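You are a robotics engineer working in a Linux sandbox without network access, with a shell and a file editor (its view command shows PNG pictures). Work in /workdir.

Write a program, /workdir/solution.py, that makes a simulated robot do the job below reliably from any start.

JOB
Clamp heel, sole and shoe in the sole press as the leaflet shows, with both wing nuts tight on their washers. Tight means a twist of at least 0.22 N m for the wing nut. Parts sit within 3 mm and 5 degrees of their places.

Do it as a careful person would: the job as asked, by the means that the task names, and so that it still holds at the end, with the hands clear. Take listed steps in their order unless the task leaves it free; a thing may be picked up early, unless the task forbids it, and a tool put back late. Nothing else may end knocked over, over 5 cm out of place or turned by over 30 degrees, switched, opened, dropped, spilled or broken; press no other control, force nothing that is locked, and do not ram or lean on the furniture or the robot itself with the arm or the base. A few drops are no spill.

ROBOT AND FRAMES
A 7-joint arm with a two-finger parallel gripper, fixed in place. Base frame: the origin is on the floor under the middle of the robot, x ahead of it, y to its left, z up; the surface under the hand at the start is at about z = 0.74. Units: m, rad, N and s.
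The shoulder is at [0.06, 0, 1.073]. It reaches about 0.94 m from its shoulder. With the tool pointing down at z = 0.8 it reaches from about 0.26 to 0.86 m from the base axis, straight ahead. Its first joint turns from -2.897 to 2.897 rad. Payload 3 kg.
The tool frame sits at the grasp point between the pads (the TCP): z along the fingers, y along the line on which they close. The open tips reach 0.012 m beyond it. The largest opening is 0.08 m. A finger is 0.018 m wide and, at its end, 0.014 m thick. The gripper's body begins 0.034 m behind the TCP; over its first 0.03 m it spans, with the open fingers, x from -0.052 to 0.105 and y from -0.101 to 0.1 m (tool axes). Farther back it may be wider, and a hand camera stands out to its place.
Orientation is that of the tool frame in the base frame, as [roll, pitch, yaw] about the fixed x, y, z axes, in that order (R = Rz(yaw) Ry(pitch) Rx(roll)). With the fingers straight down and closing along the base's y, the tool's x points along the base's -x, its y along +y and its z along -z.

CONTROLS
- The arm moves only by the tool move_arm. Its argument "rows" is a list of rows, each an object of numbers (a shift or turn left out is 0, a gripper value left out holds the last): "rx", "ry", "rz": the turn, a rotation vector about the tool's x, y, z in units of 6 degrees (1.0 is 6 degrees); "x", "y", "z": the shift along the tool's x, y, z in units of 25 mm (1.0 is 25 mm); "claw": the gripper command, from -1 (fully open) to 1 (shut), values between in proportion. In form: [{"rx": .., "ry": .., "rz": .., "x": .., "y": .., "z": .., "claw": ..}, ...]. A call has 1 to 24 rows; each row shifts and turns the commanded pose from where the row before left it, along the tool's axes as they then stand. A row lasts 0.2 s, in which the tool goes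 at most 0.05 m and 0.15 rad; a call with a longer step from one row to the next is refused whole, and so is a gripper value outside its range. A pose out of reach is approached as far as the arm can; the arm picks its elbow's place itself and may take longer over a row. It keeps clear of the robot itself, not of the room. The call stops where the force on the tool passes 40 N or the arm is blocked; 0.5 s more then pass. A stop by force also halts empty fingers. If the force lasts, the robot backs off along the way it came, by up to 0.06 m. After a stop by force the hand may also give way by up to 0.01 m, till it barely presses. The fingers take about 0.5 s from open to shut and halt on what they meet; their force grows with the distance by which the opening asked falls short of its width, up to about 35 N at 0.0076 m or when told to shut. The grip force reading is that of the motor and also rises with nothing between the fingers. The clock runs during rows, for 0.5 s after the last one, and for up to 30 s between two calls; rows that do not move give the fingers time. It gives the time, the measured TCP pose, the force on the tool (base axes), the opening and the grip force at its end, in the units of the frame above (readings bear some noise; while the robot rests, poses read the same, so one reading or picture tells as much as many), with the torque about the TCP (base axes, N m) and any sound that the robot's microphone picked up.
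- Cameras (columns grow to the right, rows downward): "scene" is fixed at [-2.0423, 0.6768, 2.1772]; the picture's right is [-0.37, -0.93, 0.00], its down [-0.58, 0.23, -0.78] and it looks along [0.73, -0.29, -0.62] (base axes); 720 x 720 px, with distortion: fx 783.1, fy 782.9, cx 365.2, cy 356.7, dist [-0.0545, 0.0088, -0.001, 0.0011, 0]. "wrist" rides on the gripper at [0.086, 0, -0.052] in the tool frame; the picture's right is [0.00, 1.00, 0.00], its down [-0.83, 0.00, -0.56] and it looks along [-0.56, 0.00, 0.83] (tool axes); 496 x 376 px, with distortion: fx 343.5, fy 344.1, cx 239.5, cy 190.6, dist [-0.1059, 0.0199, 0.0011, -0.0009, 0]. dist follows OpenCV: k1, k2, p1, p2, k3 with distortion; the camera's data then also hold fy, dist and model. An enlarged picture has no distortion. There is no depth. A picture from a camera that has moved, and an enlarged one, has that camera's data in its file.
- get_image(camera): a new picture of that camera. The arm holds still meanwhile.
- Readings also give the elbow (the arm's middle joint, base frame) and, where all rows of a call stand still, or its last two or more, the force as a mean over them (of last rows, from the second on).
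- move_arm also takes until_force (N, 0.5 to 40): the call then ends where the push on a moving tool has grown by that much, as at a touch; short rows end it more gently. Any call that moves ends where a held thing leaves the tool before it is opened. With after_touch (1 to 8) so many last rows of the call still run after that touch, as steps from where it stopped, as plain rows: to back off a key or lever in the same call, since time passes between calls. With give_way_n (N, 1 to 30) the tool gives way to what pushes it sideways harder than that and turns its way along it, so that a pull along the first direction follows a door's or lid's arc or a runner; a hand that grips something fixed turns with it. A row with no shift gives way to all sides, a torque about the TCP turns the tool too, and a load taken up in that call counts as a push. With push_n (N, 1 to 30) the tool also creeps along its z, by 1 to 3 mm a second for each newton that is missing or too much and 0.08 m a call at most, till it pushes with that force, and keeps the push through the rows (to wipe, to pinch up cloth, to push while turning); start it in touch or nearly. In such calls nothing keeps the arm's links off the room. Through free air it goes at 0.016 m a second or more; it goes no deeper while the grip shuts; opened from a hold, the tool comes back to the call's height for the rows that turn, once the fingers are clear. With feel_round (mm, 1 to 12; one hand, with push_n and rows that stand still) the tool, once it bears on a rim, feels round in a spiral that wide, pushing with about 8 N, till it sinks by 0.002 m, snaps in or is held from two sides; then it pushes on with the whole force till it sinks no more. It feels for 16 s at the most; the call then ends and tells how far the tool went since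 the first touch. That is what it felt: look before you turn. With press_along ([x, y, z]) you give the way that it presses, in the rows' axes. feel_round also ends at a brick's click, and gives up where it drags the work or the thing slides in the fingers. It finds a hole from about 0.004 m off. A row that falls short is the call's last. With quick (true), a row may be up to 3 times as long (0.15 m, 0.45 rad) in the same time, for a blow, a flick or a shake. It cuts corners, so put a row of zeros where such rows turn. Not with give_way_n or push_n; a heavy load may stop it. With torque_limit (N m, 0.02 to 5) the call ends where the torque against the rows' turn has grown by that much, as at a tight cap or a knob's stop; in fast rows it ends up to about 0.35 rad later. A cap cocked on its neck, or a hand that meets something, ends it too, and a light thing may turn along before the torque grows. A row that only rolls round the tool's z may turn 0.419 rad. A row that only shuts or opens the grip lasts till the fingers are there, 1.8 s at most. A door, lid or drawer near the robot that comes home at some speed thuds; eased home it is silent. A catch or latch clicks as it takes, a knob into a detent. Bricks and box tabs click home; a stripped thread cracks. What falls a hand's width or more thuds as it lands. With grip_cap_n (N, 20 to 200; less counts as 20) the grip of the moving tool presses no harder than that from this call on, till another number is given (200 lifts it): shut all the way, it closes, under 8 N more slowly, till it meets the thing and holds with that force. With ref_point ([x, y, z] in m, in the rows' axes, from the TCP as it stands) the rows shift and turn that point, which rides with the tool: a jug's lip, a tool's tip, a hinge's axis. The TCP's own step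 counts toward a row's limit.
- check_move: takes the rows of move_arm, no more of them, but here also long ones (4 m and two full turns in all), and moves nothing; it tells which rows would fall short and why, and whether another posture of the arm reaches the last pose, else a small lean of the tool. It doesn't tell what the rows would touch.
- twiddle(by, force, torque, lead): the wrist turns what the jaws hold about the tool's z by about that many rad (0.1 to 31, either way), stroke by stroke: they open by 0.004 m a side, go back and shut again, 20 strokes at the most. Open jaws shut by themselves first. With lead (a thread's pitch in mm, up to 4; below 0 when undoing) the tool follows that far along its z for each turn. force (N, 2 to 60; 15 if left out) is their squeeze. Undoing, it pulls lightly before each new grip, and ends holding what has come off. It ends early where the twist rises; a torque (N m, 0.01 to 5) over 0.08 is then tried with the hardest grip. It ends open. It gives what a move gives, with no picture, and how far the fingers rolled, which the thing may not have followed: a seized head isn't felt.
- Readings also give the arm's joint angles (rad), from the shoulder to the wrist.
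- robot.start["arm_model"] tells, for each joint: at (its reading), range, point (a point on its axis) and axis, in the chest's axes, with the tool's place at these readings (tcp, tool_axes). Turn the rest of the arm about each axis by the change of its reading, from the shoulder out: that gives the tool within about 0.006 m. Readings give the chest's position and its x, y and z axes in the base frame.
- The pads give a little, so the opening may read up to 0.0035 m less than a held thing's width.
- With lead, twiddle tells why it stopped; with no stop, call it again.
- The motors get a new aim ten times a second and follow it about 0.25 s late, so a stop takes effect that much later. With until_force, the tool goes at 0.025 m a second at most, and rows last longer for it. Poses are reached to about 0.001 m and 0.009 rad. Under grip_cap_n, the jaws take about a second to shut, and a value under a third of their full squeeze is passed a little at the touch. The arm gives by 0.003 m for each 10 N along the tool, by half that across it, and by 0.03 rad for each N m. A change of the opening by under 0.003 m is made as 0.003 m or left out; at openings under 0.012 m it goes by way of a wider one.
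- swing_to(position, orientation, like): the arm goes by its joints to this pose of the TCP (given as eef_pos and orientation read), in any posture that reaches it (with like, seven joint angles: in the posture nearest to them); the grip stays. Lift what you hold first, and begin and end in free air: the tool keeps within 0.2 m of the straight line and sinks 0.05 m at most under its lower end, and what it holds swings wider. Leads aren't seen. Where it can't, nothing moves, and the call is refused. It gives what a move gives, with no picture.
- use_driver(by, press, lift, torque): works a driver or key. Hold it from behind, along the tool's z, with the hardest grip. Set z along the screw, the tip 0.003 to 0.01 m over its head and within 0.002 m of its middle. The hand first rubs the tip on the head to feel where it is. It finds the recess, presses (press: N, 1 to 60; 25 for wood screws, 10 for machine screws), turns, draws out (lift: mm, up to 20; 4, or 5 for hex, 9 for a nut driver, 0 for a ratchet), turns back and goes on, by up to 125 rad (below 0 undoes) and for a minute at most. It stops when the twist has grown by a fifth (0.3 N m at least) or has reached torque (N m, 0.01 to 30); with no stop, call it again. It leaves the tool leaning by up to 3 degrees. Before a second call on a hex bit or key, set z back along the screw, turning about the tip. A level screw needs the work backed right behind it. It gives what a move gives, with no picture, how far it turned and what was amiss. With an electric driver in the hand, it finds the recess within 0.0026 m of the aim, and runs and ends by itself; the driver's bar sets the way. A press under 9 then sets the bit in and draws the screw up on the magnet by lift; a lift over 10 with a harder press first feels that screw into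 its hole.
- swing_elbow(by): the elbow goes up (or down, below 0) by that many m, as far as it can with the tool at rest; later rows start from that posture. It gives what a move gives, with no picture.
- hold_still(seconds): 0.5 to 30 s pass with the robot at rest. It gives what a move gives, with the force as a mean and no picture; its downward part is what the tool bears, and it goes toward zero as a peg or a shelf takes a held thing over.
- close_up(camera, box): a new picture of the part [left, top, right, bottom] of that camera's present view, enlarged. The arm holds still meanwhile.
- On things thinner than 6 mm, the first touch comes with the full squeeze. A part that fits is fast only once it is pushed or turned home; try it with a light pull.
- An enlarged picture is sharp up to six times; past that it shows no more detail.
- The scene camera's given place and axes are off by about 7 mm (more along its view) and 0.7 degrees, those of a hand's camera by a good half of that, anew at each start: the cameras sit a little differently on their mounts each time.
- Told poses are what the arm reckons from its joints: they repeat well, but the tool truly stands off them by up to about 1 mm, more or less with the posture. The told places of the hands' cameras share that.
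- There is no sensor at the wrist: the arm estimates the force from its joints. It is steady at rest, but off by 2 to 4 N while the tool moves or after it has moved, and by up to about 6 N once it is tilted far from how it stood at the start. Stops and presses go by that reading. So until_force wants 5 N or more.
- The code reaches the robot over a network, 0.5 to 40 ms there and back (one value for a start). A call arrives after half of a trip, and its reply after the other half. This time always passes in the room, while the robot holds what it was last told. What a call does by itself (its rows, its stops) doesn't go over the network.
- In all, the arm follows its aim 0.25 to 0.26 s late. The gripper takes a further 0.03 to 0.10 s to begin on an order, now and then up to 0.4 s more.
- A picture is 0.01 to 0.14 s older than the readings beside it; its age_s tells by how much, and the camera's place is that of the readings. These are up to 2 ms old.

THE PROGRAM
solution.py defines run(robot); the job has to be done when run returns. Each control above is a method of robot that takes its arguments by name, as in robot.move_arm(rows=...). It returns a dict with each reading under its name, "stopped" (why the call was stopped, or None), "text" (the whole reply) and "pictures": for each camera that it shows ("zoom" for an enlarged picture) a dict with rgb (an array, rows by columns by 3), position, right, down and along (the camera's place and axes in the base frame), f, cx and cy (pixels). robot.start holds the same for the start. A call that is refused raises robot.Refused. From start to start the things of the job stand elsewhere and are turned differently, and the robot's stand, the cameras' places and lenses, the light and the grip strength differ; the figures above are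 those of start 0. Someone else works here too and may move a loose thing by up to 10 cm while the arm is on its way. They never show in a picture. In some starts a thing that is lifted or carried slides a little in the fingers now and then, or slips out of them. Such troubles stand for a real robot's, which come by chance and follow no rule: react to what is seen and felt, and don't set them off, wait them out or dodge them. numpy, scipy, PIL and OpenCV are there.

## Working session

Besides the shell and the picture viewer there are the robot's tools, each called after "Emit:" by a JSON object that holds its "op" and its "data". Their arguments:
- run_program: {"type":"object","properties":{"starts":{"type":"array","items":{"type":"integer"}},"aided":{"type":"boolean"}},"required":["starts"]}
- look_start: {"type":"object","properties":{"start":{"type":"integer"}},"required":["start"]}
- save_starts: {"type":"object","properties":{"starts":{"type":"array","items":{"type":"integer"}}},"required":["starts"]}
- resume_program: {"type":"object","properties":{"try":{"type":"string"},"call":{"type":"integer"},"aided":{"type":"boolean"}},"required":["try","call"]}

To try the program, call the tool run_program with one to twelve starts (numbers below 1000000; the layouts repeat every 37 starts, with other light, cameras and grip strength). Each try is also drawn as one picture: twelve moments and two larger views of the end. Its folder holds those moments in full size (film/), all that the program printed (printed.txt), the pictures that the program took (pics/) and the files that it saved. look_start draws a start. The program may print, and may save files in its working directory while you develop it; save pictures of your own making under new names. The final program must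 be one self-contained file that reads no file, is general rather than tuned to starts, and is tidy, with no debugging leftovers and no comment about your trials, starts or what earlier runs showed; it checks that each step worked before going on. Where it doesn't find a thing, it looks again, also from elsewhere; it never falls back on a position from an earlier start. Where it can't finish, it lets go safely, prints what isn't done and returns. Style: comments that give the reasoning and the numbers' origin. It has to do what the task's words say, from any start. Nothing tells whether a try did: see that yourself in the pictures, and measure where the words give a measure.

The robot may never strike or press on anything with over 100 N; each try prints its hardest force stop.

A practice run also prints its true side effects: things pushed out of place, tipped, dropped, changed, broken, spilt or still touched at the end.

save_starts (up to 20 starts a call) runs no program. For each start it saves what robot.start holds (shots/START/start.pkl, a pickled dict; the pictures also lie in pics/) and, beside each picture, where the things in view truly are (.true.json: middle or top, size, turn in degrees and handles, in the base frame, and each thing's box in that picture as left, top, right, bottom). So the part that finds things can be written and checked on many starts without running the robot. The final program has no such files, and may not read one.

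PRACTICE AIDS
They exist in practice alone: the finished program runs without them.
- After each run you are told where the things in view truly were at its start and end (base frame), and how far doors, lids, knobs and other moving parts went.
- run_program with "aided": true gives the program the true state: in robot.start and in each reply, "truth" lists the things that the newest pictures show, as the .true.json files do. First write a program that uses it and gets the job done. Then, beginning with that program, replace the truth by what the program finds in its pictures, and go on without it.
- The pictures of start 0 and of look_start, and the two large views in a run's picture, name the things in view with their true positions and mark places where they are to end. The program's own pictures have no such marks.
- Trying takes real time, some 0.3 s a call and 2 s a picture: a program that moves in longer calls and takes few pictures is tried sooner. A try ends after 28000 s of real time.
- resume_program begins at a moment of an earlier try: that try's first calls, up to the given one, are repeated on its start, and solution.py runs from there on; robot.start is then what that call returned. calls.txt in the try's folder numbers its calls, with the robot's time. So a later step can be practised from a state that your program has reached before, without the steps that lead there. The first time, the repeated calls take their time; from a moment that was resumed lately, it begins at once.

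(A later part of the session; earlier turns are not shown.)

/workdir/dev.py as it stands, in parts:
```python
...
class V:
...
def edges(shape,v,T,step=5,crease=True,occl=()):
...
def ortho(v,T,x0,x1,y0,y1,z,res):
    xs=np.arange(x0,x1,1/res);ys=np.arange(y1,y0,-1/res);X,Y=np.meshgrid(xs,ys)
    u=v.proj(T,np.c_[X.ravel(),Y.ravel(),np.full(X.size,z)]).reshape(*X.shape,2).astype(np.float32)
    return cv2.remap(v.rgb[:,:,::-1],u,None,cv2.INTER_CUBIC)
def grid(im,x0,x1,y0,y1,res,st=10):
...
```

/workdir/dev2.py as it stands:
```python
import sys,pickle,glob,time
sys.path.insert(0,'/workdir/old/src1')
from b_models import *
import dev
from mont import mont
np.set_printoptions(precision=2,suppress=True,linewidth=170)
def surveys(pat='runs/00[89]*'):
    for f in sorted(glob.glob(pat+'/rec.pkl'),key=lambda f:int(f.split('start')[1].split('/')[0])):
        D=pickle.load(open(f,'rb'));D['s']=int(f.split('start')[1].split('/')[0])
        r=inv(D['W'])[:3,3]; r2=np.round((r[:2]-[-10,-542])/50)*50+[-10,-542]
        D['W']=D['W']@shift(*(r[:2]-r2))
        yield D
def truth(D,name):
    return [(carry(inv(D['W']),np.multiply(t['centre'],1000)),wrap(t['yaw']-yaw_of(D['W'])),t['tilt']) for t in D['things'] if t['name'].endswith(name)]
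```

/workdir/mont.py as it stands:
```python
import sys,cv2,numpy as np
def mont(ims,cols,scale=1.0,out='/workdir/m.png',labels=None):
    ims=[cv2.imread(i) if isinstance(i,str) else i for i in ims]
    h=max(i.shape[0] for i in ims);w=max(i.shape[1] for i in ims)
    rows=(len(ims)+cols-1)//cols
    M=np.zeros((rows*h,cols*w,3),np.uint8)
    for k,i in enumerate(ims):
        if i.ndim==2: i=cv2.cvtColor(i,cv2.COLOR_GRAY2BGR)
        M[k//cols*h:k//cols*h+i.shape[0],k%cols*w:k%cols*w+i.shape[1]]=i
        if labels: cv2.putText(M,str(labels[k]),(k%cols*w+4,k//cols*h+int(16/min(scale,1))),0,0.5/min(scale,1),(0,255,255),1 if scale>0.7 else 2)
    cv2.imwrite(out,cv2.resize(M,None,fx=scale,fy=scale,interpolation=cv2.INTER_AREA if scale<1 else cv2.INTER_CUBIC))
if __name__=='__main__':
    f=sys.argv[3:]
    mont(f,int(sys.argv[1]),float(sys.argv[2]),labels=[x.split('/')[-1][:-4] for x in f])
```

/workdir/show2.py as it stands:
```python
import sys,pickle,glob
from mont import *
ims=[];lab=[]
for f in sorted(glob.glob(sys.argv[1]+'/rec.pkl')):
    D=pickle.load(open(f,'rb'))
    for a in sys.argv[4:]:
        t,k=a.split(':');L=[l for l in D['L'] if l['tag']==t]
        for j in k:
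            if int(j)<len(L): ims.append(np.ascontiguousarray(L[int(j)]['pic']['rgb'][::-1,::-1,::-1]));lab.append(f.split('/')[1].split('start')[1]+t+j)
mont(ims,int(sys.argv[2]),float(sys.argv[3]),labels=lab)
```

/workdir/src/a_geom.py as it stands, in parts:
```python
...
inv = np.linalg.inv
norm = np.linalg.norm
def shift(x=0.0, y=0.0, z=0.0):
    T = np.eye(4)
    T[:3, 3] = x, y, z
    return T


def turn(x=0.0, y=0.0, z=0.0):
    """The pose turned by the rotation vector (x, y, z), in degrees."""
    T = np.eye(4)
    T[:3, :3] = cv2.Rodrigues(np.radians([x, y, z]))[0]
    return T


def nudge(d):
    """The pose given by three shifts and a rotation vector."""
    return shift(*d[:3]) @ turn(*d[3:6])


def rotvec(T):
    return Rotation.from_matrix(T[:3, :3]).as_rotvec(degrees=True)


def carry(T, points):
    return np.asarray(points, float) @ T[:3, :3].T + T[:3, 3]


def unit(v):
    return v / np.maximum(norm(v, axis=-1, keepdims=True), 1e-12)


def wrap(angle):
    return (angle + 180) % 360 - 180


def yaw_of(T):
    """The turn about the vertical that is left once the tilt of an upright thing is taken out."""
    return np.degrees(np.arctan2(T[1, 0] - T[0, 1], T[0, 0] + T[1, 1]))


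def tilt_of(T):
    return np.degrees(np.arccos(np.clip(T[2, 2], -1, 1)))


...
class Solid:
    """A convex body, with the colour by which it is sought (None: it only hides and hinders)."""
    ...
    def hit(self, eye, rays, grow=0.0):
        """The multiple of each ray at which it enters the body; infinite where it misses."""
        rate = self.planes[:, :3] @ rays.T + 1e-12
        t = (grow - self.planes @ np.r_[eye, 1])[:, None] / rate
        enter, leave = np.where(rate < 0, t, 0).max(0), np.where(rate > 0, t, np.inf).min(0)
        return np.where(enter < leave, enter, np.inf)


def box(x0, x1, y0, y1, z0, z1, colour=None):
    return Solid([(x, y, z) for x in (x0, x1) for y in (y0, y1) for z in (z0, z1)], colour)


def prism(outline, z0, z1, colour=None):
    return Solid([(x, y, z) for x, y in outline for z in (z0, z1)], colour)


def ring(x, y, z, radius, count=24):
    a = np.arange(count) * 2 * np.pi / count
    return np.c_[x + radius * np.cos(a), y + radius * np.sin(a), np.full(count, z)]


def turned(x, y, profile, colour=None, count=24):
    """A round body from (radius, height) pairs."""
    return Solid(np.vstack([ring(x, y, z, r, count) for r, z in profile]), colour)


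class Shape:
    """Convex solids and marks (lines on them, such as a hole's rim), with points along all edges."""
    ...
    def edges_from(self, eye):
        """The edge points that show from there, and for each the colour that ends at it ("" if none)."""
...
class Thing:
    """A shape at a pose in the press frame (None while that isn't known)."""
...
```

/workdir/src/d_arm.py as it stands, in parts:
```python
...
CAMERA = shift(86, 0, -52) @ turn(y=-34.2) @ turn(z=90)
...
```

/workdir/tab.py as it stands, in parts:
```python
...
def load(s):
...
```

```bash
cd /workdir && cat > g9.py <<'EOF'
from dev2 import *
cal=pickle.load(open('cals.pkl','rb'));Ds={D['s']:D for D in surveys()}
def views(s,tag):
    m,W=cal[s];o=[]
    for l in Ds[s]['L']:
        if l['tag']==tag: v=dev.V(l);v.T=inv(v.told@m)@W;o.append(v)
    return o
def bx(x0,x1,y0,y1,z0,z1): return np.array([(x,y,z) for x in(x0,x1) for y in(y0,y1) for z in(z0,z1)],float)
ims=[]
for s in (11,13,10,4):
    p,y,t=truth(Ds[s],'bar')[0];print(s,p,y,t)
    v=views(s,'bar')[0];T=v.T@shift(p[0],p[1])@turn(z=y);ims.append(dev.grid(dev.ortho(v,T,-175,175,-42,42,31,2.8),-175,175,-42,42,2.8))
    if len(ims)==2: break
v=views(13,'top')[2];a=dev.grid(dev.ortho(v,v.T,220,380,-80,50,8,3),220,380,-80,50,3)
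D3=pickle.load(open('runs/013_start2/rec.pkl','rb'));l=[l for l in D3['L'] if l['tag']=='after'][3];v=dev.V(l);T=inv(v.told@pickle.load(open('mount2.pkl','rb')))@D3['W']@shift(-1.2,.5,.8)
b=dev.grid(dev.ortho(v,T@turn(z=90),-170,50,300,430,8,2.25),-170,50,300,430,2.25,20)
c=np.zeros((390,980,3),np.uint8);c[:,:480]=a;c[:b.shape[0],482:482+b.shape[1]]=b
cv2.imwrite('m.png',np.vstack([i[:,:980] for i in ims]+[c]))
for s in Ds: print(s,[(p.round().tolist(),round(y)) for p,y,t in truth(Ds[s],'leaflet')],end='; ')
EOF
python g9.py; cp m.png m2.png; python show2.py 'runs/009_start1[13]' 3 0.8 search:01 cal:2
```

```text
11 [  14.54 -147.43   16.  ] -176.0 90
13 [ -31.42 -135.51   16.  ] -17.0 90
1 [([7.0, 279.0, 124.0], -11)]; 3 [([42.0, 256.0, 124.0], 5)]; 4 [([-0.0, 240.0, 124.0], 0)]; 7 [([91.0, 222.0, 124.0], -1)]; 9 [([-77.0, 273.0, 124.0], -13)]; 10 [([-5.0, 256.0, 124.0], -12)]; 11 [([-30.0, 276.0, 124.0], 0)]; 12 [([100.0, 256.0, 124.0], -6)]; 13 [([87.0, 270.0, 124.0], 6)]; 16 [([69.0, 267.0, 124.0], 1)]; 17 [([-46.0, 260.0, 124.0], -9)]; 24 [([84.0, 248.0, 124.0], -1)]; 25 [([38.0, 285.0, 124.0], -9)]; 26 [([58.0, 263.0, 124.0], 9)]; 30 [([-3.0, 289.0, 124.0], -1)]; 
```

View /workdir/m2.png

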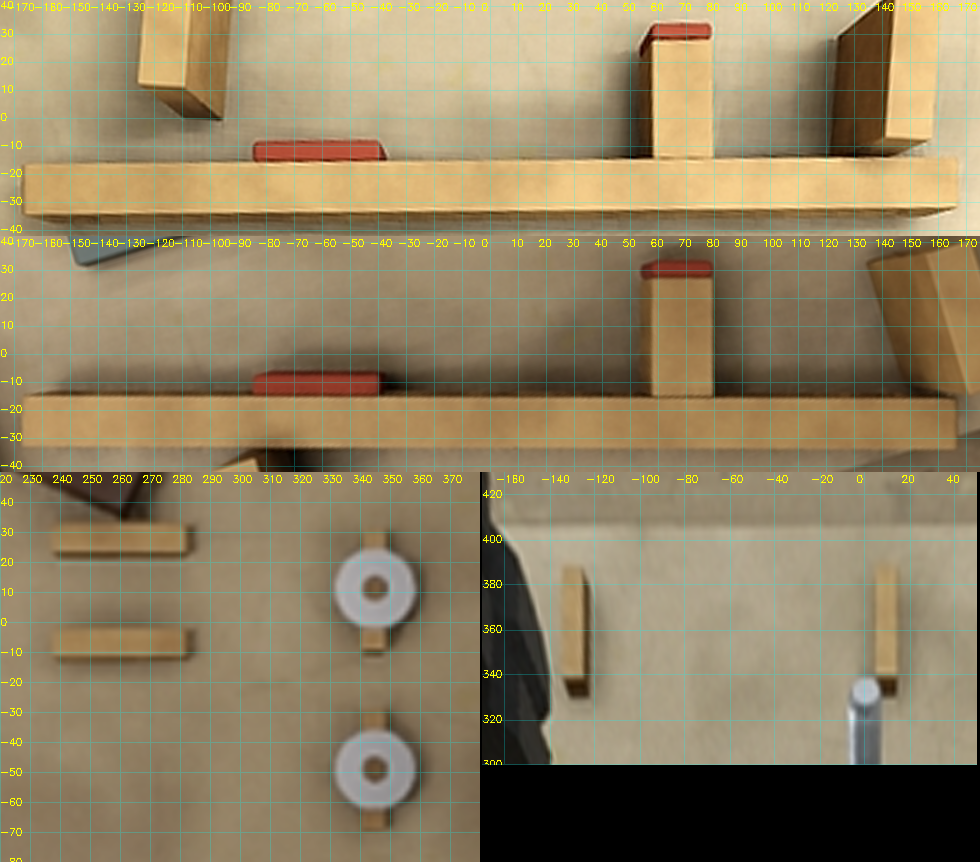

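View /workdir/m.png

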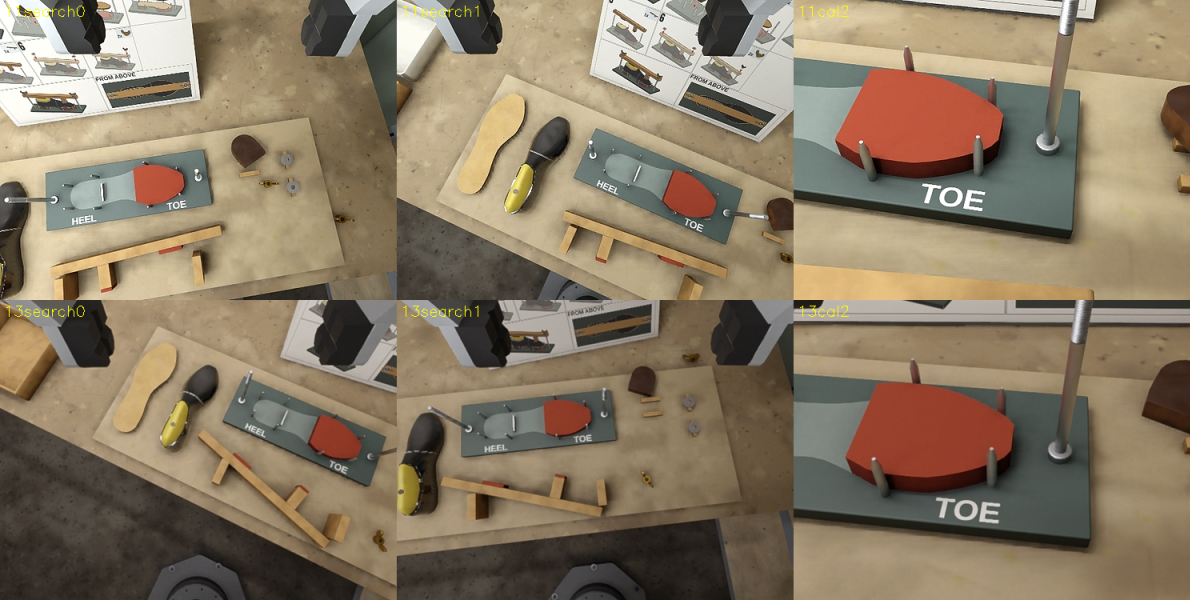

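```bash
cd /workdir && cat > src/b_models.py <<'EOF'
from a_geom import *
# ---------------------------------------------------------------- the shapes of the things
# Sizes are measured in enlarged pictures from several sides. The press frame has its origin on
# the board under the middle of the press, x from HEEL to TOE and z up.

STUD_X, STUD_TOP = 150.0, 145.0
PLATE_TOP, BENCH_TOP = 14.0, -9.0
STAND_Y, STAND_TOP = -170.0, 56.0

# The sole's outline as (x, left edge, right edge). Heel and toe pad are cut to the same line.
SOLE_LINE = np.array([
    (-119, 1, -1), (-117.5, 8.6, -8.6), (-114, 16.7, -16.7), (-108, 22.4, -22.6), (-100, 26.6, -26.7),
    (-92, 28.4, -27.9), (-75, 29.4, -28.1), (-64, 29.3, -27.6), (-55, 28.9, -25.8), (-38, 28.4, -22.8),
    (-24, 29.1, -21.4), (-12, 30.1, -20.8), (0, 32.7, -23.1), (12, 36.2, -27.6), (19, 37.6, -30.5),
    (34, 40.0, -37.8), (45, 40.6, -40.1), (60, 39.0, -40.5), (73, 36.1, -39.8), (86, 30.8, -36.1),
    (99, 24.0, -30.6), (110, 17.1, -24.1), (116, 12.0, -18.8), (119, 6.8, -13.2)])


def sole_outline(x0, x1):
    part = SOLE_LINE[(SOLE_LINE[:, 0] >= x0) & (SOLE_LINE[:, 0] <= x1)]
    return np.vstack([part[:, [0, 2]], part[::-1, :2]])


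def arches(*sections):
    """Points on the shoe's rounded cross-sections, each given as (x, left edge, right edge, height)."""
    return [(x, (left + right) / 2 + side * wide * (left - right) / 2, high * height)
            for x, left, right, height in sections for side in (-1, 1)
            for wide, high in ((1, 0), (0.98, 0.25), (0.88, 0.5), (0.66, 0.76), (0.25, 0.98))]


PINS = [(-114.5, 22.7), (-114.5, -22.7), (-59.3, 33.3), (-58.8, -30.5),
        (45.6, 45.0), (45.1, -43.5), (109.4, 23.0), (109.2, -28.6)]
PRESS = Shape(
    [box(-169.6, 169.6, -59.7, 59.7, 2.5, PLATE_TOP - 0.3, "green"), prism(sole_outline(19, 119), 14, 30, "red"),
     box(-54, -50, -17, 17, 14, 22)]
    + [turned(x, y, [(3, 14), (3, 41), (1.1, 49)], "grey", 12) for x, y in PINS]
    + [turned(x, 0, [(7.5, 14), (7.5, 19)], count=12) for x in (-STUD_X, STUD_X)]
    + [turned(x, 0, [(4, 14), (4, STUD_TOP - 1.7), (3, STUD_TOP)], "grey") for x in (-STUD_X, STUD_X)])
BOARD = Shape(
    [box(-420, 420, -220, 100, BENCH_TOP, 0), box(-900, 580, -245, 500, -50, BENCH_TOP)]
    + [box(x - 8, x + 8, STAND_Y - 25, STAND_Y + 25, 0, STAND_TOP, "tan") for x in (-125, 125)]
    + [box(-390, -340, y - 5, y + 5, 0, 8, "tan") for y in (10, -130)]   # rests for the sole,
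    + [box(238, 282, y - 5, y + 5, 0, 8, "tan") for y in (27.5, -7.5)]   # the heel
    + [box(341, 349, y - 20, y + 20, 0, 8, "tan") for y in (10, -50)])   # and the washers
LEAFLET = Shape([Solid([(x, y + back, z) for x in (-210, 210) for y, z in ((-96, 0), (38, 265))
                        for back in (0, 3)], "grey")])

HEEL = Shape([prism(sole_outline(-119, -55) + [87, 0], 0, 16, "brown")])
SOLE = Shape([prism(sole_outline(a, b), 0, 6, "tan") for a, b in
              ((-119, -55), (-55, -38), (-38, -12), (-12, 0), (0, 19), (19, 119))])
# The yellow last shows above the shoe's collar, given as (x, middle, half width, height).
COLLAR = [(-110.2, 0, 2.9, 52), (-107, 0.2, 8.6, 50.6), (-98, 0, 14.7, 50), (-88, 0.2, 16.5, 48.7),
          (-72, 0.5, 17.9, 46.7), (-52, 1.1, 17.9, 44.3), (-35, 2.7, 15.7, 47.3), (-19.3, 3.8, 12.5, 54.2),
          (-14, 4.3, 3.4, 65.5), (-94, 0, 5, 68), (-24, 3.8, 4, 69)]
SHOE = Shape(
    [Solid([(x, y + side * half, z) for x, y, half, z in COLLAR for side in (-1, 1)], "yellow"),
     Solid(arches((-114, 6, -6, 40), (-108, 16, -16, 43), (-96, 23, -23, 43), (-75, 25, -24, 43), (-12, 26, -17, 43))),
     Solid(arches((-12, 26, -17, 62), (15, 32, -25, 50))),
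     Solid(arches((15, 32, -25, 49), (35, 35.5, -34, 42), (55, 35.5, -36, 37), (75, 31, -35, 33),
                  (95, 22, -27, 27), (108, 13, -19, 20), (113, 5, -11, 13)))],
    [ring(-68, 0, 70, 4.7)])
BAR = Shape([prism([(sx * x, sy * y) for sx in (-1, 1) for sy in (-1, 1) for x, y in ((168, 13), (165, 16))],
                   0, 18, "tan"),
             box(-84.5, -38.5, -13, 13, -8, 0, "red"),
             box(58.5, 80.5, -14, 14, -43, 0, "tan"), box(58.5, 80.5, -14, 14, -49, -43, "red")],
            [ring(x, 0, 18, 5) for x in (-STUD_X, STUD_X)])
WASHER = Shape([turned(0, 0, [(13, 0), (13, 2.4)], "grey", 32)], [ring(0, 0, 2.4, 4.5, 48)])
WING = [(6.3, 2.2), (16, 6), (21, 14), (19.8, 22), (13.2, 22.8), (6.5, 11.6)]
NUT = Shape([turned(0, 0, [(8.5, 0), (8.5, 11)], "brass")]
            + [Solid([(side * x, y, z) for x, z in WING for y in (-1.7, 1.7)], "brass") for side in (-1, 1)],
            [ring(0, 0, 11, 4.25), ring(0, 0, 0, 4.25)])


@lru_cache(None)
def fingers(opening):
    """The fingers in the tool frame. They flare outward from the pads toward the hand."""
    pad = [(9, 0, 12), (9, 14, 12), (9, 0, -8), (9, 15, -8)]
    shank = [(9, 2, -8), (9, 15, -8), (10.5, 10, -37), (10.5, 27, -37)]
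    return Shape(Solid([(end * x, side * (opening / 2 + y), z) for x, y, z in piece for end in (-1, 1)], "grey")
                 for side in (-1, 1) for piece in (pad, shank))


HAND = Shape([Solid([(end * x, y, z) for x, z in ((14, -36), (23, -50), (30, -100))
                     for y in (-101, 101) for end in (-1, 1)]),
              box(-53, 0, -28, 28, -100, -36), box(62, 106, -24, 24, -110, -34),   # plug and camera
              box(0, 106, -24, 24, -115, -80), turned(0, 0, [(50, -100), (55, -270)], count=12)])
EOF
cat > src/c_sight.py <<'EOF'
from b_models import *
# ---------------------------------------------------------------- seeing

# With the board scaled to BOARD_COLOUR, each material keeps to one curve from shade to light:
# red minus green and green minus blue at these levels of green, then the range of green.
BOARD_COLOUR = np.array([146.0, 131, 105])
LEVELS = (0, 20, 50, 100, 170)
COLOURS = {
    "wood": ((0, 7, 12, 14.5, 15), (0, 9, 16, 24, 28), (0, 300)),
    "tan": ((0, 17, 26, 30, 27), (0, 14, 26, 38, 50), (15, 300)),
    "brass": ((3, 14, 20, 25, 25), (0, 17, 37, 65, 85), (8, 300)),
    "yellow": ((0, 3, 7, 11, 13), (0, 17, 40, 70, 85), (70, 300)),
    "brown": ((4, 15, 15, 14, 14), (0, 7, 6, 5, 5), (5, 70)),
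    "red": ((25, 50, 74, 90, 90), (0, 9, 15, 20, 20), (0, 130)),
    "green": ((0, -5, -9, -11, -10), (0, 1, 2, 2, 2), (15, 170)),
    "grey": ((0, 1, 1, 1, 0), (0, 0, 0, 0, -2), (0, 300)),
}
NAMES = list(COLOURS)


def colour_gain(pictures):
    """The factors that bring the light wood in the pictures to BOARD_COLOUR."""
    pixels = np.vstack([rgb[::4, ::4].reshape(-1, 3) for rgb in pictures]) + 1.0
    red, blue = pixels[:, 0] / pixels[:, 1], pixels[:, 2] / pixels[:, 1]
    wood = pixels[(red > 1.02) & (red < 1.3) & (blue > 0.66) & (blue < 0.92)]
    if len(wood) < 100:
        return np.ones(3)
    return BOARD_COLOUR / np.median(wood[wood[:, 1] >= np.percentile(wood[:, 1], 30)], axis=0)


def pick_up(image, places):
    """The image's values at places (..., 2) between the pixels."""
    flat = places.reshape(-1, 1, 2).astype(np.float32)
    values = [cv2.remap(image, flat[i:i + 30000], None, cv2.INTER_LINEAR, borderMode=cv2.BORDER_REPLICATE)
              for i in range(0, len(flat), 30000)]
    return np.concatenate(values or [[]]).reshape(places.shape[:-1] + image.shape[2:])


class View:
    """An undistorted picture of the hand camera, with the poses of camera and tool in the press frame."""

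    def __init__(self, picture, tool, mount, opening, gain):
        self.rgb, self.f = picture["rgb"], picture["f"]
        self.centre = np.array([picture["cx"], picture["cy"]]) - 0.5
        self.size = np.array(self.rgb.shape[1::-1])
        self.tool, self.camera, self.opening = tool, tool @ mount, opening
        self.balance(gain)

    def balance(self, gain):
        """Works out for each pixel how likely each material is."""
        self.image = cv2.GaussianBlur((self.rgb * gain).astype(np.float32), (0, 0), 0.8)
        red, green, blue = cv2.split(cv2.GaussianBlur(self.image, (0, 0), 0.7))
        odds = []
        for warm, yellow, (darkest, lightest) in COLOURS.values():
            warm, yellow = np.interp(green, LEVELS, warm), np.interp(green, LEVELS, yellow)
            expected = np.minimum(green + warm, 255 * gain[0])   # red is the first to be overexposed
            misfit = ((red - expected) / (2.5 + 0.1 * abs(warm))) ** 2 \
                + ((green - blue - yellow) / (3 + 0.12 * abs(yellow))) ** 2 \
                + ((green - np.clip(green, darkest, lightest)) / 6) ** 2
            odds.append((1 + misfit / 6) ** -6 / (1 + 0.02 * abs(warm) + 0.02 * abs(yellow)))
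        self.share = dict(zip(NAMES, (odds / (sum(odds) + 1e-4)).astype(np.float32)))

    def project(self, points):
        """Pixel places and depths of points in the press frame."""
        seen = carry(inv(self.camera), points)
        return seen[..., :2] / np.maximum(seen[..., 2:], 1) * self.f + self.centre, seen[..., 2]

    def rays(self, places):
        ahead = np.concatenate([(places - self.centre) / self.f, np.ones_like(places[..., :1])], -1)
        return ahead @ self.camera[:3, :3].T

    def paint(self, things, grow=0.0):
        """Depth and colour number of the things at every second pixel."""
        pixels = np.dstack(np.meshgrid(*(np.arange(0.0, n, 2) for n in self.size)))
        depth, colour = np.full(pixels.shape[:2], 1e6, np.float32), np.full(pixels.shape[:2], -1)
        for thing in things:
            eye = carry(inv(thing.pose), self.camera[:3, 3])
            for solid in thing.shape.solids:
                places, far = self.project(carry(thing.pose, solid.corners))
                margin = 2 + 2 * grow * self.f / max(far.min(), 1) + 1e6 * (far.min() < 1)
                (u0, v0), (u1, v1) = np.clip([places.min(0) - margin, places.max(0) + margin], 0, 2000).astype(int) // 2
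                patch = np.s_[v0:v1, u0:u1]
                if depth[patch].size:
                    rays = self.rays(pixels[patch].reshape(-1, 2)) @ thing.pose[:3, :3]
                    met = solid.hit(eye, rays, grow).reshape(depth[patch].shape)
                    colour[patch][met < depth[patch]] = NAMES.index(solid.colour) if solid.colour else -1
                    depth[patch] = np.minimum(depth[patch], met)
        return depth, colour

    def expect(self, things, slack=1.5):
        """Notes where the fingers and known things hide the view, and whose colour they account for."""
        depth, colour = self.paint(things, 0.5)
        hand = self.paint([Thing(fingers(round(self.opening)), self.tool)], slack)[0]
        colour[hand < depth] = NAMES.index("grey")
        self.depth = cv2.erode(np.minimum(depth, hand), np.ones((3, 3)))
        self.taken = {name: cv2.dilate(np.float32(colour == k), np.ones((3, 3))) for k, name in enumerate(NAMES)}

    def shows(self, points):
        """Pixel places and depths of points, and whether each is in the picture and not hidden."""
        places, depth = self.project(points)
        inside = (places > 3).all(-1) & (places < self.size - 4).all(-1) & (depth > 20)
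        u, v = np.moveaxis(np.clip(places, 0, self.size - 2).round().astype(int) // 2, -1, 0)
        return places, depth, inside & (depth < self.depth[v, u] + 3 + 4 * depth / self.f)

    def match(self, shape, pose, reach, by_colour):
        """Seeks the shape's edges up to reach mm to either side of where the pose puts them.

        Gives the edge points, the directions of search, the distances found and their weights. By
        colour only the outline is sought, which is sure from afar; else every edge, which is exact."""
        index, colour = shape.edges_from(carry(inv(pose), self.camera[:3, 3]))
        points = carry(pose, shape.points[index])
        places, depth, keep = self.shows(points)
        keep &= (colour != "") | (not by_colour)
        if not keep.any():
            return np.zeros((0, 3)), np.zeros((0, 3)), np.zeros(0), np.zeros(0)
        index, colour, points, places, depth = index[keep], colour[keep], points[keep], places[keep], depth[keep]
        out = unit(np.cross(points - self.camera[:3, 3], shape.along[index] @ pose[:3, :3].T))
        out[(out * (shape.normals[index].sum(1) @ pose[:3, :3].T)).sum(1) < 0] *= -1
        across = (out @ self.camera[:3, :3])[:, :2]
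        scale, across = norm(across, axis=1) * depth / self.f, unit(across)
        span = max(2.0, reach / np.median(scale))
        pace = max(0.5, span / 16)
        half = 5 if by_colour else 1
        steps = np.arange(-np.ceil(span / pace) - half - 1, np.ceil(span / pace) + half + 2) * pace
        lines = places[:, None] + across[:, None] * steps[:, None]
        if by_colour:
            values = np.zeros(lines.shape[:2])
            for name in set(colour):
                own = lines[colour == name]
                values[colour == name] = pick_up(self.share[name], own) * (pick_up(self.taken[name], own) < 0.5)
            sums = np.cumsum(values, 1) - values / 2
            change = (2 * sums[:, half:-half] - sums[:, :-2 * half] - sums[:, 2 * half:]) / half / 0.6
        else:
            aside = across[:, None, ::-1] * [1.5, -1.5]
            values = sum(pick_up(self.image, lines + k * aside) for k in (-1, 0, 1)) / 3
            change = norm(values[:, 2:] - values[:, :-2], axis=2) / 8
        steps = steps[half + 1:-half - 1]
        before, here, after = change[:, :-2], change[:, 1:-1], change[:, 2:]
        peaks = here * ((here > before) & (here >= after))
        best = np.arange(len(points)), (peaks * np.exp(-0.8 * (steps / span) ** 2)).argmax(1)
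        fine = (before - after)[best] / np.minimum((before - 2 * here + after)[best], -1e-6) / 2
        found = (steps[best[1]] + np.clip(fine, -1, 1) * pace) * scale
        return points, out, found, np.clip(1.4 * peaks[best] - 0.4, 0, 1)


def motion(axes, lever):
    """Turns small shifts and turns (degrees) on given axes into those of a point lever away from them."""
    return np.block([[axes, np.radians(np.cross(axes.T, lever).T)], [np.zeros((3, 3)), axes]])


FREE = (30, 30, 30, 20, 20, 20)      # how far a fit may go: mm along x, y, z, then degrees about them
LYING = (30, 30, 0.3, 0.2, 0.2, 20)


def fit(shape, pose, views, spread, reach, mount_spread=(0,) * 6):
    """Fits a pose that is up to reach mm off to the views. With mount_spread it also corrects the
    camera's place on the hand, in all views alike."""
    rounds = [(r, True) for r in np.geomspace(reach, 2.5, int(2 + reach ** 0.5))] * (reach > 2) \
        + [(1.6, False), (1.2, False), (0.8, False), (0.8, False)]
    spread, gone = np.r_[spread, mount_spread], np.zeros(12)
    jitter = np.diag([0.25] * 3 + [0.04] * 3) ** 2   # what each view's own pose is off by
    for reach, by_colour in rounds:
        middle = carry(pose, shape.middle)
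        matches = [view.match(shape, pose, reach, by_colour) for view in views]
        step = np.zeros(12)
        for _ in range(4):
            stiffness, pull = np.eye(12), -gone
            for view, (points, out, found, weight) in zip(views, matches):
                link = np.c_[np.eye(6), -motion(view.camera[:3, :3], middle - view.camera[:3, 3])] * spread
                slope = np.c_[out, np.radians(np.cross(points - middle, out))]
                miss = found - slope @ link @ step
                weight = weight / (1 + (miss / (0.1 + reach / 3)) ** 2) / (0.5 + reach / 3) ** 2
                H, g = slope.T * weight @ slope, slope.T @ (weight * found)
                soften = link.T @ inv(np.eye(6) + H @ jitter)
                stiffness, pull = stiffness + soften @ H @ link, pull + soften @ g
            step = np.linalg.solve(stiffness, pull)
        gone = gone + step
        pose = shift(*middle) @ nudge((step * spread)[:6]) @ shift(*-middle) @ pose
        for view in views:
            view.camera = view.camera @ nudge((step * spread)[6:])
    return pose


def agreement(shape, pose, views):
    """From 0 to 1: how well colours fill the shape and end at its outline, and edges lie on its edges."""
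    filled = area = met = sought = 0.0
    for view in views:
        depth, colour = view.paint([Thing(shape, pose)])
        scale = np.median(depth[depth < 1e6]) / view.f if depth.min() < 1e6 else 1
        band = 2 * int(min(shape.size / 5, 15) / scale / 2) + 1
        around = (cv2.dilate(np.uint8(colour >= 0), np.ones((band, band))) > 0) & (depth == 1e6)
        for name in shape.colours:
            share, own = view.share[name][::2, ::2], (colour == NAMES.index(name)) & (depth < view.depth + 3)
            filled += share[own].sum() * scale ** 2
            area += (own.sum() + share[around & (view.taken[name] == 0)].sum()) * scale ** 2
        found, weight = view.match(shape, pose, 2, False)[2:]
        met += (np.sqrt(weight) * (abs(found) < 0.45 + 0.6 * scale)).sum()
        sought += len(found)
    return np.sqrt(filled / (area + 1) * met / (sought + 5))


def footprint(shape, rest):
    """Points just under the top of a resting shape, by colour, and points beside it; from its middle."""
    place = rest @ shift(*-shape.middle)
    corners = carry(place, shape.corners)
    border = min(shape.size / 8, 10)
    low, high = corners.min(0) - 2 * border, corners.max(0) + 2 * border
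    cell = np.sqrt(np.prod((high - low)[:2]) / 900)
    grid = np.mgrid[low[0]:high[0]:cell, low[1]:high[1]:cell, 0:1].reshape(3, -1).T
    eye = np.array([0, 0, 1e5])
    hits = np.array([s.hit(carry(inv(place), eye), (grid - eye) @ rest[:3, :3]) for s in shape.solids])
    inside = hits.min(0) < np.inf
    tops = eye + (grid - eye)[inside] * hits.min(0)[inside, None] - [0, 0, 1.5]
    colour = np.array([s.colour or "" for s in shape.solids])[hits.argmin(0)[inside]]
    main = tops[colour == shape.colours[0]]
    away = norm(grid[:, None, :2] - main[:, :2], axis=2)
    beside = np.c_[grid[:, :2], main[away.argmin(1), 2]][abs(away.min(1) - 1.3 * border) < cell]
    groups = [(name, tops[colour == name], weight) for name, weight in zip(shape.colours, (1, 0.3))]
    return [(name, points[::1 + len(points) // 40], weight)
            for name, points, weight in groups + [(shape.colours[0], beside, -0.8)] if len(points)]


def presence(views, name, points):
    """How surely a colour is at points in space: its least share in the views that show them."""
    least = np.full(points.shape[:-1], 2.0)
    for view in views:
        places, _, shown = view.shows(points)
        share = view.share[name].copy()
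        share[cv2.resize(view.taken[name], share.shape[::-1]) > 0] *= 0.4
        least[shown] = np.minimum(least[shown], pick_up(share, places[shown]))
    return np.where(least > 1, 0.3, least)


def guesses(shape, rests, views, low, high, count):
    """Likely poses within a box: many are thrown over the shape's colour, and the best are varied."""
    chance, name, seeds = np.random.default_rng(0), shape.colours[0], []
    for view in views:
        pixels = np.argwhere((view.share[name][::2, ::2] > 0.5) & (view.taken[name] == 0))[:, ::-1] * 2.0
        if len(pixels):
            rays, eye = view.rays(chance.choice(pixels, 4000)), view.camera[:3, 3]
            seeds.append(eye + rays * ((chance.uniform(low[2], high[2], 4000) - eye[2]) / rays[:, 2])[:, None])
    seeds = np.vstack(seeds + [np.zeros((0, 3))])
    seeds = seeds[((seeds > low) & (seeds < high)).all(1)]
    seeds = seeds[presence(views, name, seeds) > 0.35]
    found = []
    for rest in rests * (len(seeds) > 0):
        groups = footprint(shape, rest)
        turns = Rotation.from_euler("z", chance.uniform(0, 360, (3000, 1)), degrees=True)
        places = chance.choice(seeds, 3000) - turns.apply(chance.choice(groups[0][1], 3000))
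        for width in (1, 0.7, 0.5, 0.3, 0.2, 0):
            axes = turns.as_matrix().swapaxes(1, 2)
            score = sum(weight * presence(views, colour, places[:, None] + points @ axes).mean(1)
                        for colour, points, weight in groups)
            ends = places[:, None] + np.array([[0.5, 0, 0], [-0.5, 0, 0]]) * shape.size @ axes
            best, left = [], score.copy()
            for _ in range(count + 6):   # the best ones that differ from each other
                best.append(left.argmax())
                left[norm(ends - ends[best[-1]], axis=2).max(1) < shape.size / 4] = -9
            if width:
                vary = chance.normal(size=(len(best) * 60, 6)) * width * (np.arange(len(best) * 60) % 60 > 0)[:, None]
                again = np.repeat(best, 60)
                places = places[again] + vary[:, :3] * (2 + shape.size / 25)
                turns = Rotation.from_rotvec(vary[:, 3:] * [3, 3, 10], degrees=True) * turns[again]
        for i in best:
            pose = shift(*places[i]) @ turn(*turns[i].as_rotvec(degrees=True)) @ rest @ shift(*-shape.middle)
            found.append((score[i], pose))
    found.sort(key=lambda entry: -entry[0])
    return [pose for score, pose in found[:count] if score > 0.3]


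def recognise(shape, rests, views, low, high, count=6, spread=FREE):
    """The fitted poses of the best guesses, as (agreement, pose), best first."""
    poses = [fit(shape, pose, views, spread, min(12, shape.size / 7))
             for pose in guesses(shape, rests, views, low, high, count)]
    return sorted(((agreement(shape, pose, views), pose) for pose in poses), key=lambda entry: -entry[0])
EOF
sed -i '1i from functools import lru_cache\n' src/a_geom.py
cat > dv.py <<'EOF'
import sys,pickle,glob,time
sys.path.insert(0,'/workdir/src')
from c_sight import *
from d_arm import CAMERA
from mont import mont
np.set_printoptions(precision=2,suppress=True,linewidth=170)
def surveys(only=None):
    for f in sorted(glob.glob('runs/00[89]*/rec.pkl'),key=lambda f:int(f.split('start')[1].split('/')[0])):
        s=int(f.split('start')[1].split('/')[0])
        if only and s not in only: continue
        D=pickle.load(open(f,'rb'));D['s']=s
        r=inv(D['W'])[:3,3]; r2=np.round((r[:2]-[-10,-542])/50)*50+[-10,-542]
        D['W']=D['W']@shift(*(r[:2]-r2),-0.3)
        yield D
def truth(D,name):
    return [(carry(inv(D['W']),np.multiply(t['centre'],1000)),wrap(t['yaw']-yaw_of(D['W'])),t['tilt']) for t in D['things'] if t['name'].endswith(name)]
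PAL=dict(wood=(110,110,110),tan=(0,140,255),brass=(255,0,255),yellow=(0,255,255),brown=(30,50,110),red=(0,0,255),green=(0,170,0),grey=(255,200,160))
def classes(v): return np.ascontiguousarray(sum(v.share[k][...,None]*np.array(c) for k,c in PAL.items()).astype(np.uint8)[::-1,::-1])
def draw(v,items,sc=1):
    im=cv2.resize(np.clip(v.image[:,:,::-1],0,255).astype(np.uint8),None,fx=sc,fy=sc)
    for sh,T in items:
        P,o,f,w=v.match(sh,T,2,False)
        for u,k in zip(v.project(P)[0],(abs(f)<0.7)&(w>0)): cv2.circle(im,tuple(np.round(((u+0.5)*sc-0.5)*16).astype(int)),8,(0,255,0) if k else (255,0,255),-1,cv2.LINE_AA,4)
    return np.ascontiguousarray(im[::-1,::-1])
def six(T): return np.r_[T[:3,3],rotvec(T)]
def mk(D,tag,W,mount,gain): return [View(l['pic'],inv(W)@l['told'],mount,l.get('opening',80),gain) for l in D['L'] if l['tag']==tag]
EOF
cat > t1.py <<'EOF'
from dv import *
out={};ims=[]
for D in surveys():
    t=time.time();B=shift(z=749);res=[]
    for l in [l for l in D['L'] if l['tag']=='search']:
        v=View(l['pic'],inv(B)@l['told'],CAMERA,80,colour_gain([l['pic']['rgb']]));v.expect([],8)
        r=recognise(PRESS,[np.eye(4)],[v],(-300,-900,5),(1000,900,25),3,(30,30,10,.5,.5,20));res.append(r[0] if r else (0,None))
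    W=B@max(res,key=lambda r:r[0])[1];W=shift(*W[:3,3])@turn(z=yaw_of(W));e0=six(inv(D['W'])@W)[[0,1,2,5]]
    g=colour_gain([l['pic']['rgb'] for l in D['L'] if l['tag']=='cal'])
    vs=mk(D,'cal',W,CAMERA,g)
    for v in vs: v.expect([],8)
    P=fit(PRESS,np.eye(4),vs,(20,20,10,0,0,5),16,(6,6,6,1,1,1));P=fit(PRESS,P,vs,(20,20,10,0,0,5),2,(6,6,6,1,1,1));m=inv(vs[0].tool)@vs[0].camera
    print(D['s'],np.array([r[0] for r in res]),e0.round(),six(inv(D['W'])@W@P)[[0,1,2,5]],six(inv(CAMERA)@m),'%.2f %.1fs'%(agreement(PRESS,P,vs),time.time()-t),(BOARD_COLOUR/g).round())
    out[D['s']]=(W@P,m,g)
    if D['s'] in (1,3,9,12): ims+=[classes(v) for v in mk(D,'top',W,m,g)[::2]+mk(D,'nut',W,m,g)[:1]]
pickle.dump(out,open('cals2.pkl','wb'));mont(ims,3,0.85)
EOF
python t1.py
```

```text
1 [0.85 0.75] [ 2. -1. 12.  0.] [ 0.39 -0.    0.35 -0.19] [ 1.86 -0.83  9.84 -0.22 -0.12  0.34] 0.90 1.8s [116.  97.  72.]
3 [0.69 0.86] [-0. -2. -5.  0.] [-1.08 -0.19 -0.49  0.17] [-1.26 -0.77 -4.94 -0.35  0.18  0.01] 0.90 1.5s [225. 200. 168.]
4 [0.51 0.66] [-5.  6. -6. -1.] [-0.95 -0.46 -0.91  0.18] [-5.88 -3.5   4.21 -0.   -0.2  -0.02] 0.87 1.2s [153. 131. 103.]
7 [0.84 0.83] [-2. -1. -2. -0.] [-0.15  0.24  0.48  0.08] [-3.86  2.33 -3.84  0.06  0.11 -0.07] 0.90 1.2s [140. 125. 102.]
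9 [0.68 0.76] [ 1.  2. -2.  0.] [ 0.05  0.6   2.5  -0.03] [-0.1   1.13 -3.51  0.01  0.03  0.04] 0.88 1.2s [186. 154. 118.]
10 [0.85 0.78] [ 3.  9. -2.  1.] [-0.62 -0.27  0.54  0.09] [ 2.31 -0.83 -4.54 -0.08  0.32  0.5 ] 0.89 1.2s [139. 126.  98.]
11 [0.79 0.85] [-8.  3.  1. -0.] [-0.29 -0.05 -0.17  0.08] [-0.49 -5.18  1.97  0.13 -0.53 -0.36] 0.91 1.4s [197. 179. 142.]
12 [0.76 0.84] [ 2.  1. -2. -0.] [-0.12 -0.19  0.3   0.07] [ 2.87 -3.74 -2.4  -0.3  -0.1  -0.27] 0.90 1.5s [161. 148. 122.]
13 [0.68 0.82] [ 3. -1. -4.  1.] [-0.42 -0.25  0.51  0.04] [ 2.89 -0.62  3.78 -0.33  0.26  0.33] 0.90 1.4s [154. 135. 106.]
16 [0.79 0.82] [ 2.  3. -2. -0.] [ 0.59  0.14  0.39 -0.05] [ 0.07 -1.76 -3.6   0.03  0.11  0.04] 0.89 1.3s [183. 160. 131.]
17 [0.8  0.82] [ 0.  4.  5. -0.] [-0.53  0.4  -0.6   0.16] [-1.81 -2.38  6.39  0.09  0.18 -0.11] 0.89 1.4s [134. 121.  96.]
24 [0.85 0.85] [-4. -1.  7.  1.] [-0.36  0.06 -0.02  0.04] [-0.1  -3.88  3.88 -0.33 -0.18  0.26] 0.90 1.7s [150. 130. 101.]
25 [0.84 0.86] [-5.  5.  6. -0.] [-1.71  0.2  -0.23  0.27] [-3.86 -4.81  4.04 -0.09 -0.05 -0.34] 0.90 1.3s [158. 132.  96.]
26 [0.72 0.83] [ 1. -2.  2. -0.] [-0.4   0.23  0.21  0.16] [-0.3   2.2   1.09 -0.11  0.11 -0.13] 0.87 1.3s [144. 126. 105.]
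30 [0.87 0.83] [ 2. -4.  4. -0.] [-0.49  0.08  0.28  0.12] [ 2.84  1.01  4.89 -0.06  0.15 -0.16] 0.90 1.3s [135. 120.  93.]
```

View /workdir/m.png

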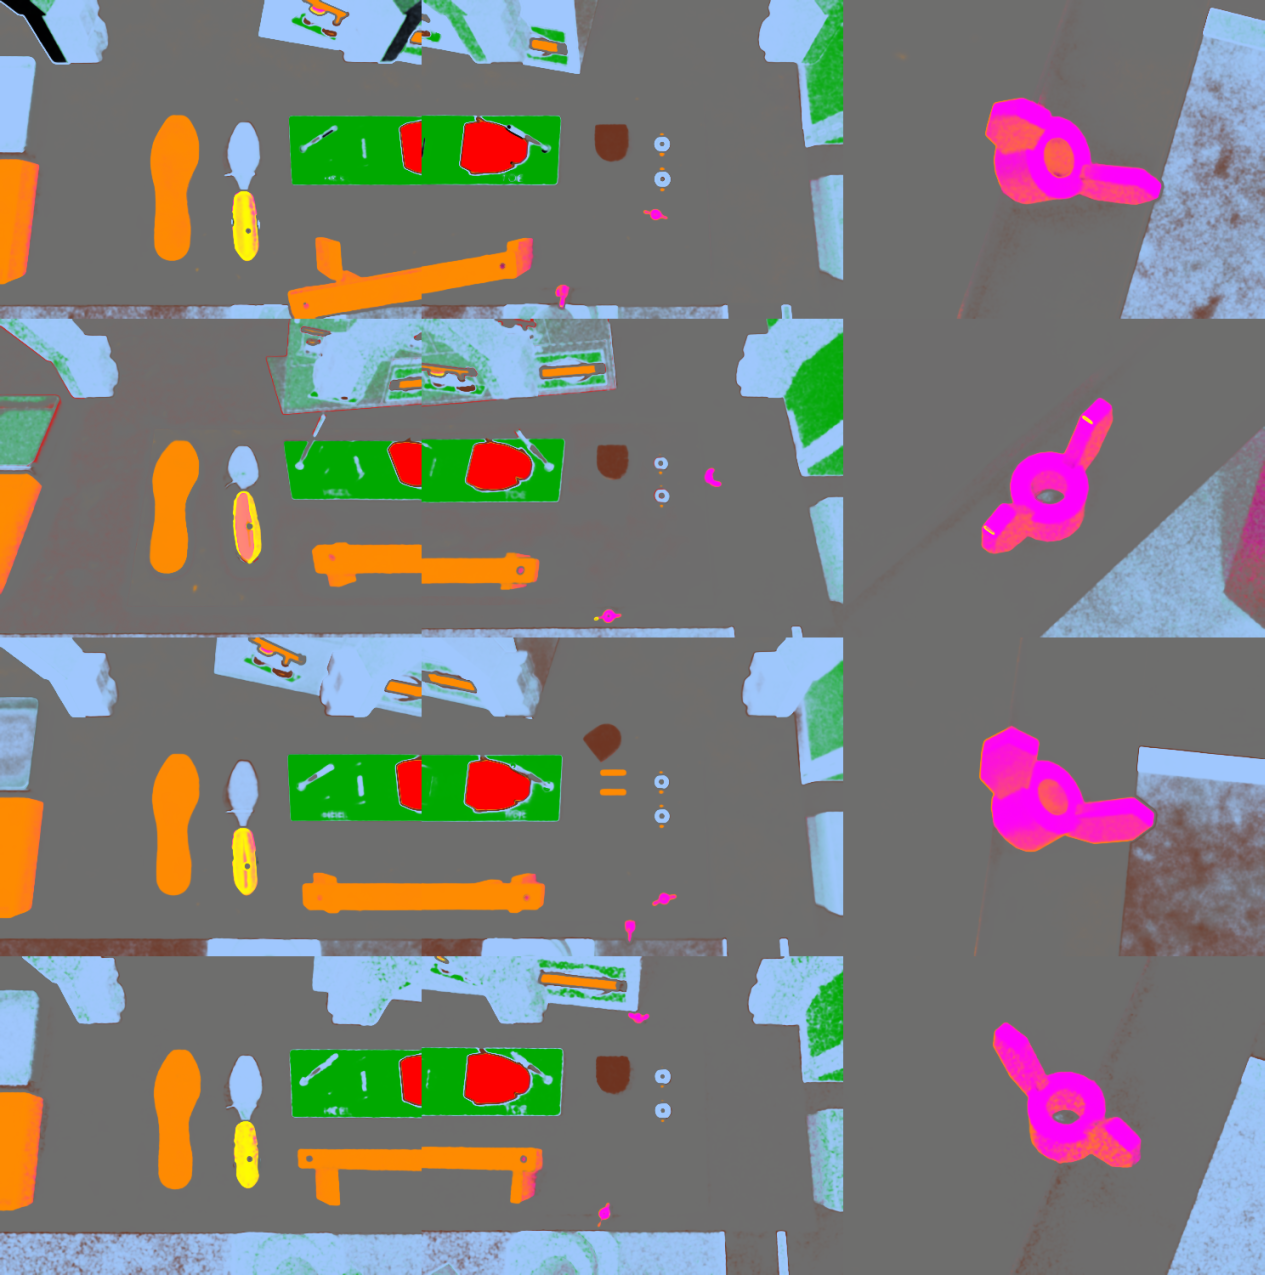

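```bash
cd /workdir && cat > t2.py <<'EOF'
from dv import *
cal=pickle.load(open('cals2.pkl','rb'));I=np.eye(4)
K=[('sole',SOLE,[I],None),('bar',BAR,[I,turn(y=-12),turn(x=90),turn(x=-90)],'bar'),('shoe',SHOE,[I],'shoe'),('block',HEEL,[I],'block'),('washer',WASHER,[I],'washer'),('nut',NUT,[I,turn(x=40),turn(y=19)@turn(x=90),turn(y=-19)@turn(x=90),turn(x=118)],'nut')]
def err(D,n,sh,r):
    a,T=r;c=carry(T,sh.middle);p,y,t=min(truth(D,n),key=lambda q:norm(q[0]-c))
    dy=wrap(np.degrees(np.arctan2(T[1,0],T[0,0]))-y);dy=wrap(2*dy)/2 if n=='nut' else 0 if n=='washer' else dy
    return '%.2f(%.1f,%.0f,%.0f)'%(a,norm(c-p),dy,tilt_of(T)-t) if norm(c-p)<50 else '%.2f(X)'%a
for D in surveys([int(a) for a in sys.argv[1:]]):
    W,m,g=cal[D['s']];known=[Thing(PRESS,I),Thing(BOARD,I)];top=mk(D,'top',W,m,g);t=time.time();o=o2=''
    for n,sh,rests,tag in K:
        for v in top: v.expect(known)
        r=recognise(sh,rests,top,(-520,-280,-8),(560,200,90),6);o+=' '+n[:3]+' '+' '.join(err(D,n,sh,x) for x in r[:3 if n in('nut','washer') else 1])
        vs=mk(D,tag,W,m,g)
        for v in vs: v.expect(known)
        for k in range(len(vs)//2):
            p=truth(D,n)[k][0];h=sh.size/2+20;r2=recognise(sh,rests,vs[2*k:2*k+2],(p[0]-h,p[1]-h,-8),(p[0]+h,p[1]+h,90),6);o2+=' '+n[:3]+' '+' '.join(err(D,n,sh,x) for x in r2[:1])
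        if r and n not in('nut','washer'): known.append(Thing(sh,r[0][1]))
    print(D['s'],o,'\n    ',o2,'%.0fs'%(time.time()-t))
EOF
python t2.py
```

```text
Traceback (most recent call last):
  File "/workdir/t2.py", line 12, in <module>
    r=recognise(sh,rests,top,(-520,-280,-8),(560,200,90),6);o+=' '+n[:3]+' '+' '.join(err(D,n,sh,x) for x in r[:3 if n in('nut','washer') else 1])
  File "/workdir/src/c_sight.py", line 273, in recognise
    poses = [fit(shape, pose, views, spread, min(12, shape.size / 7))
             ~~~^^^^^^^^^^^^^^^^^^^^^^^^^^^^^^^^^^^^^^^^^^^^^^^^^^^^^
  File "/workdir/src/c_sight.py", line 158, in fit
    rounds = [(r, True) for r in np.geomspace(reach, 2.5, int(2 + reach ** 0.5))] * (reach > 2) \
             ~~~~~~~~~~~~~~~~~~~~~~~~~~~~~~~~~~~~~~~~~~~~~~~~~~~~~~~~~~~~~~~~~~~~~^~~~~~~~~~~~~
TypeError: can't multiply sequence by non-int of type 'numpy.bool'
```

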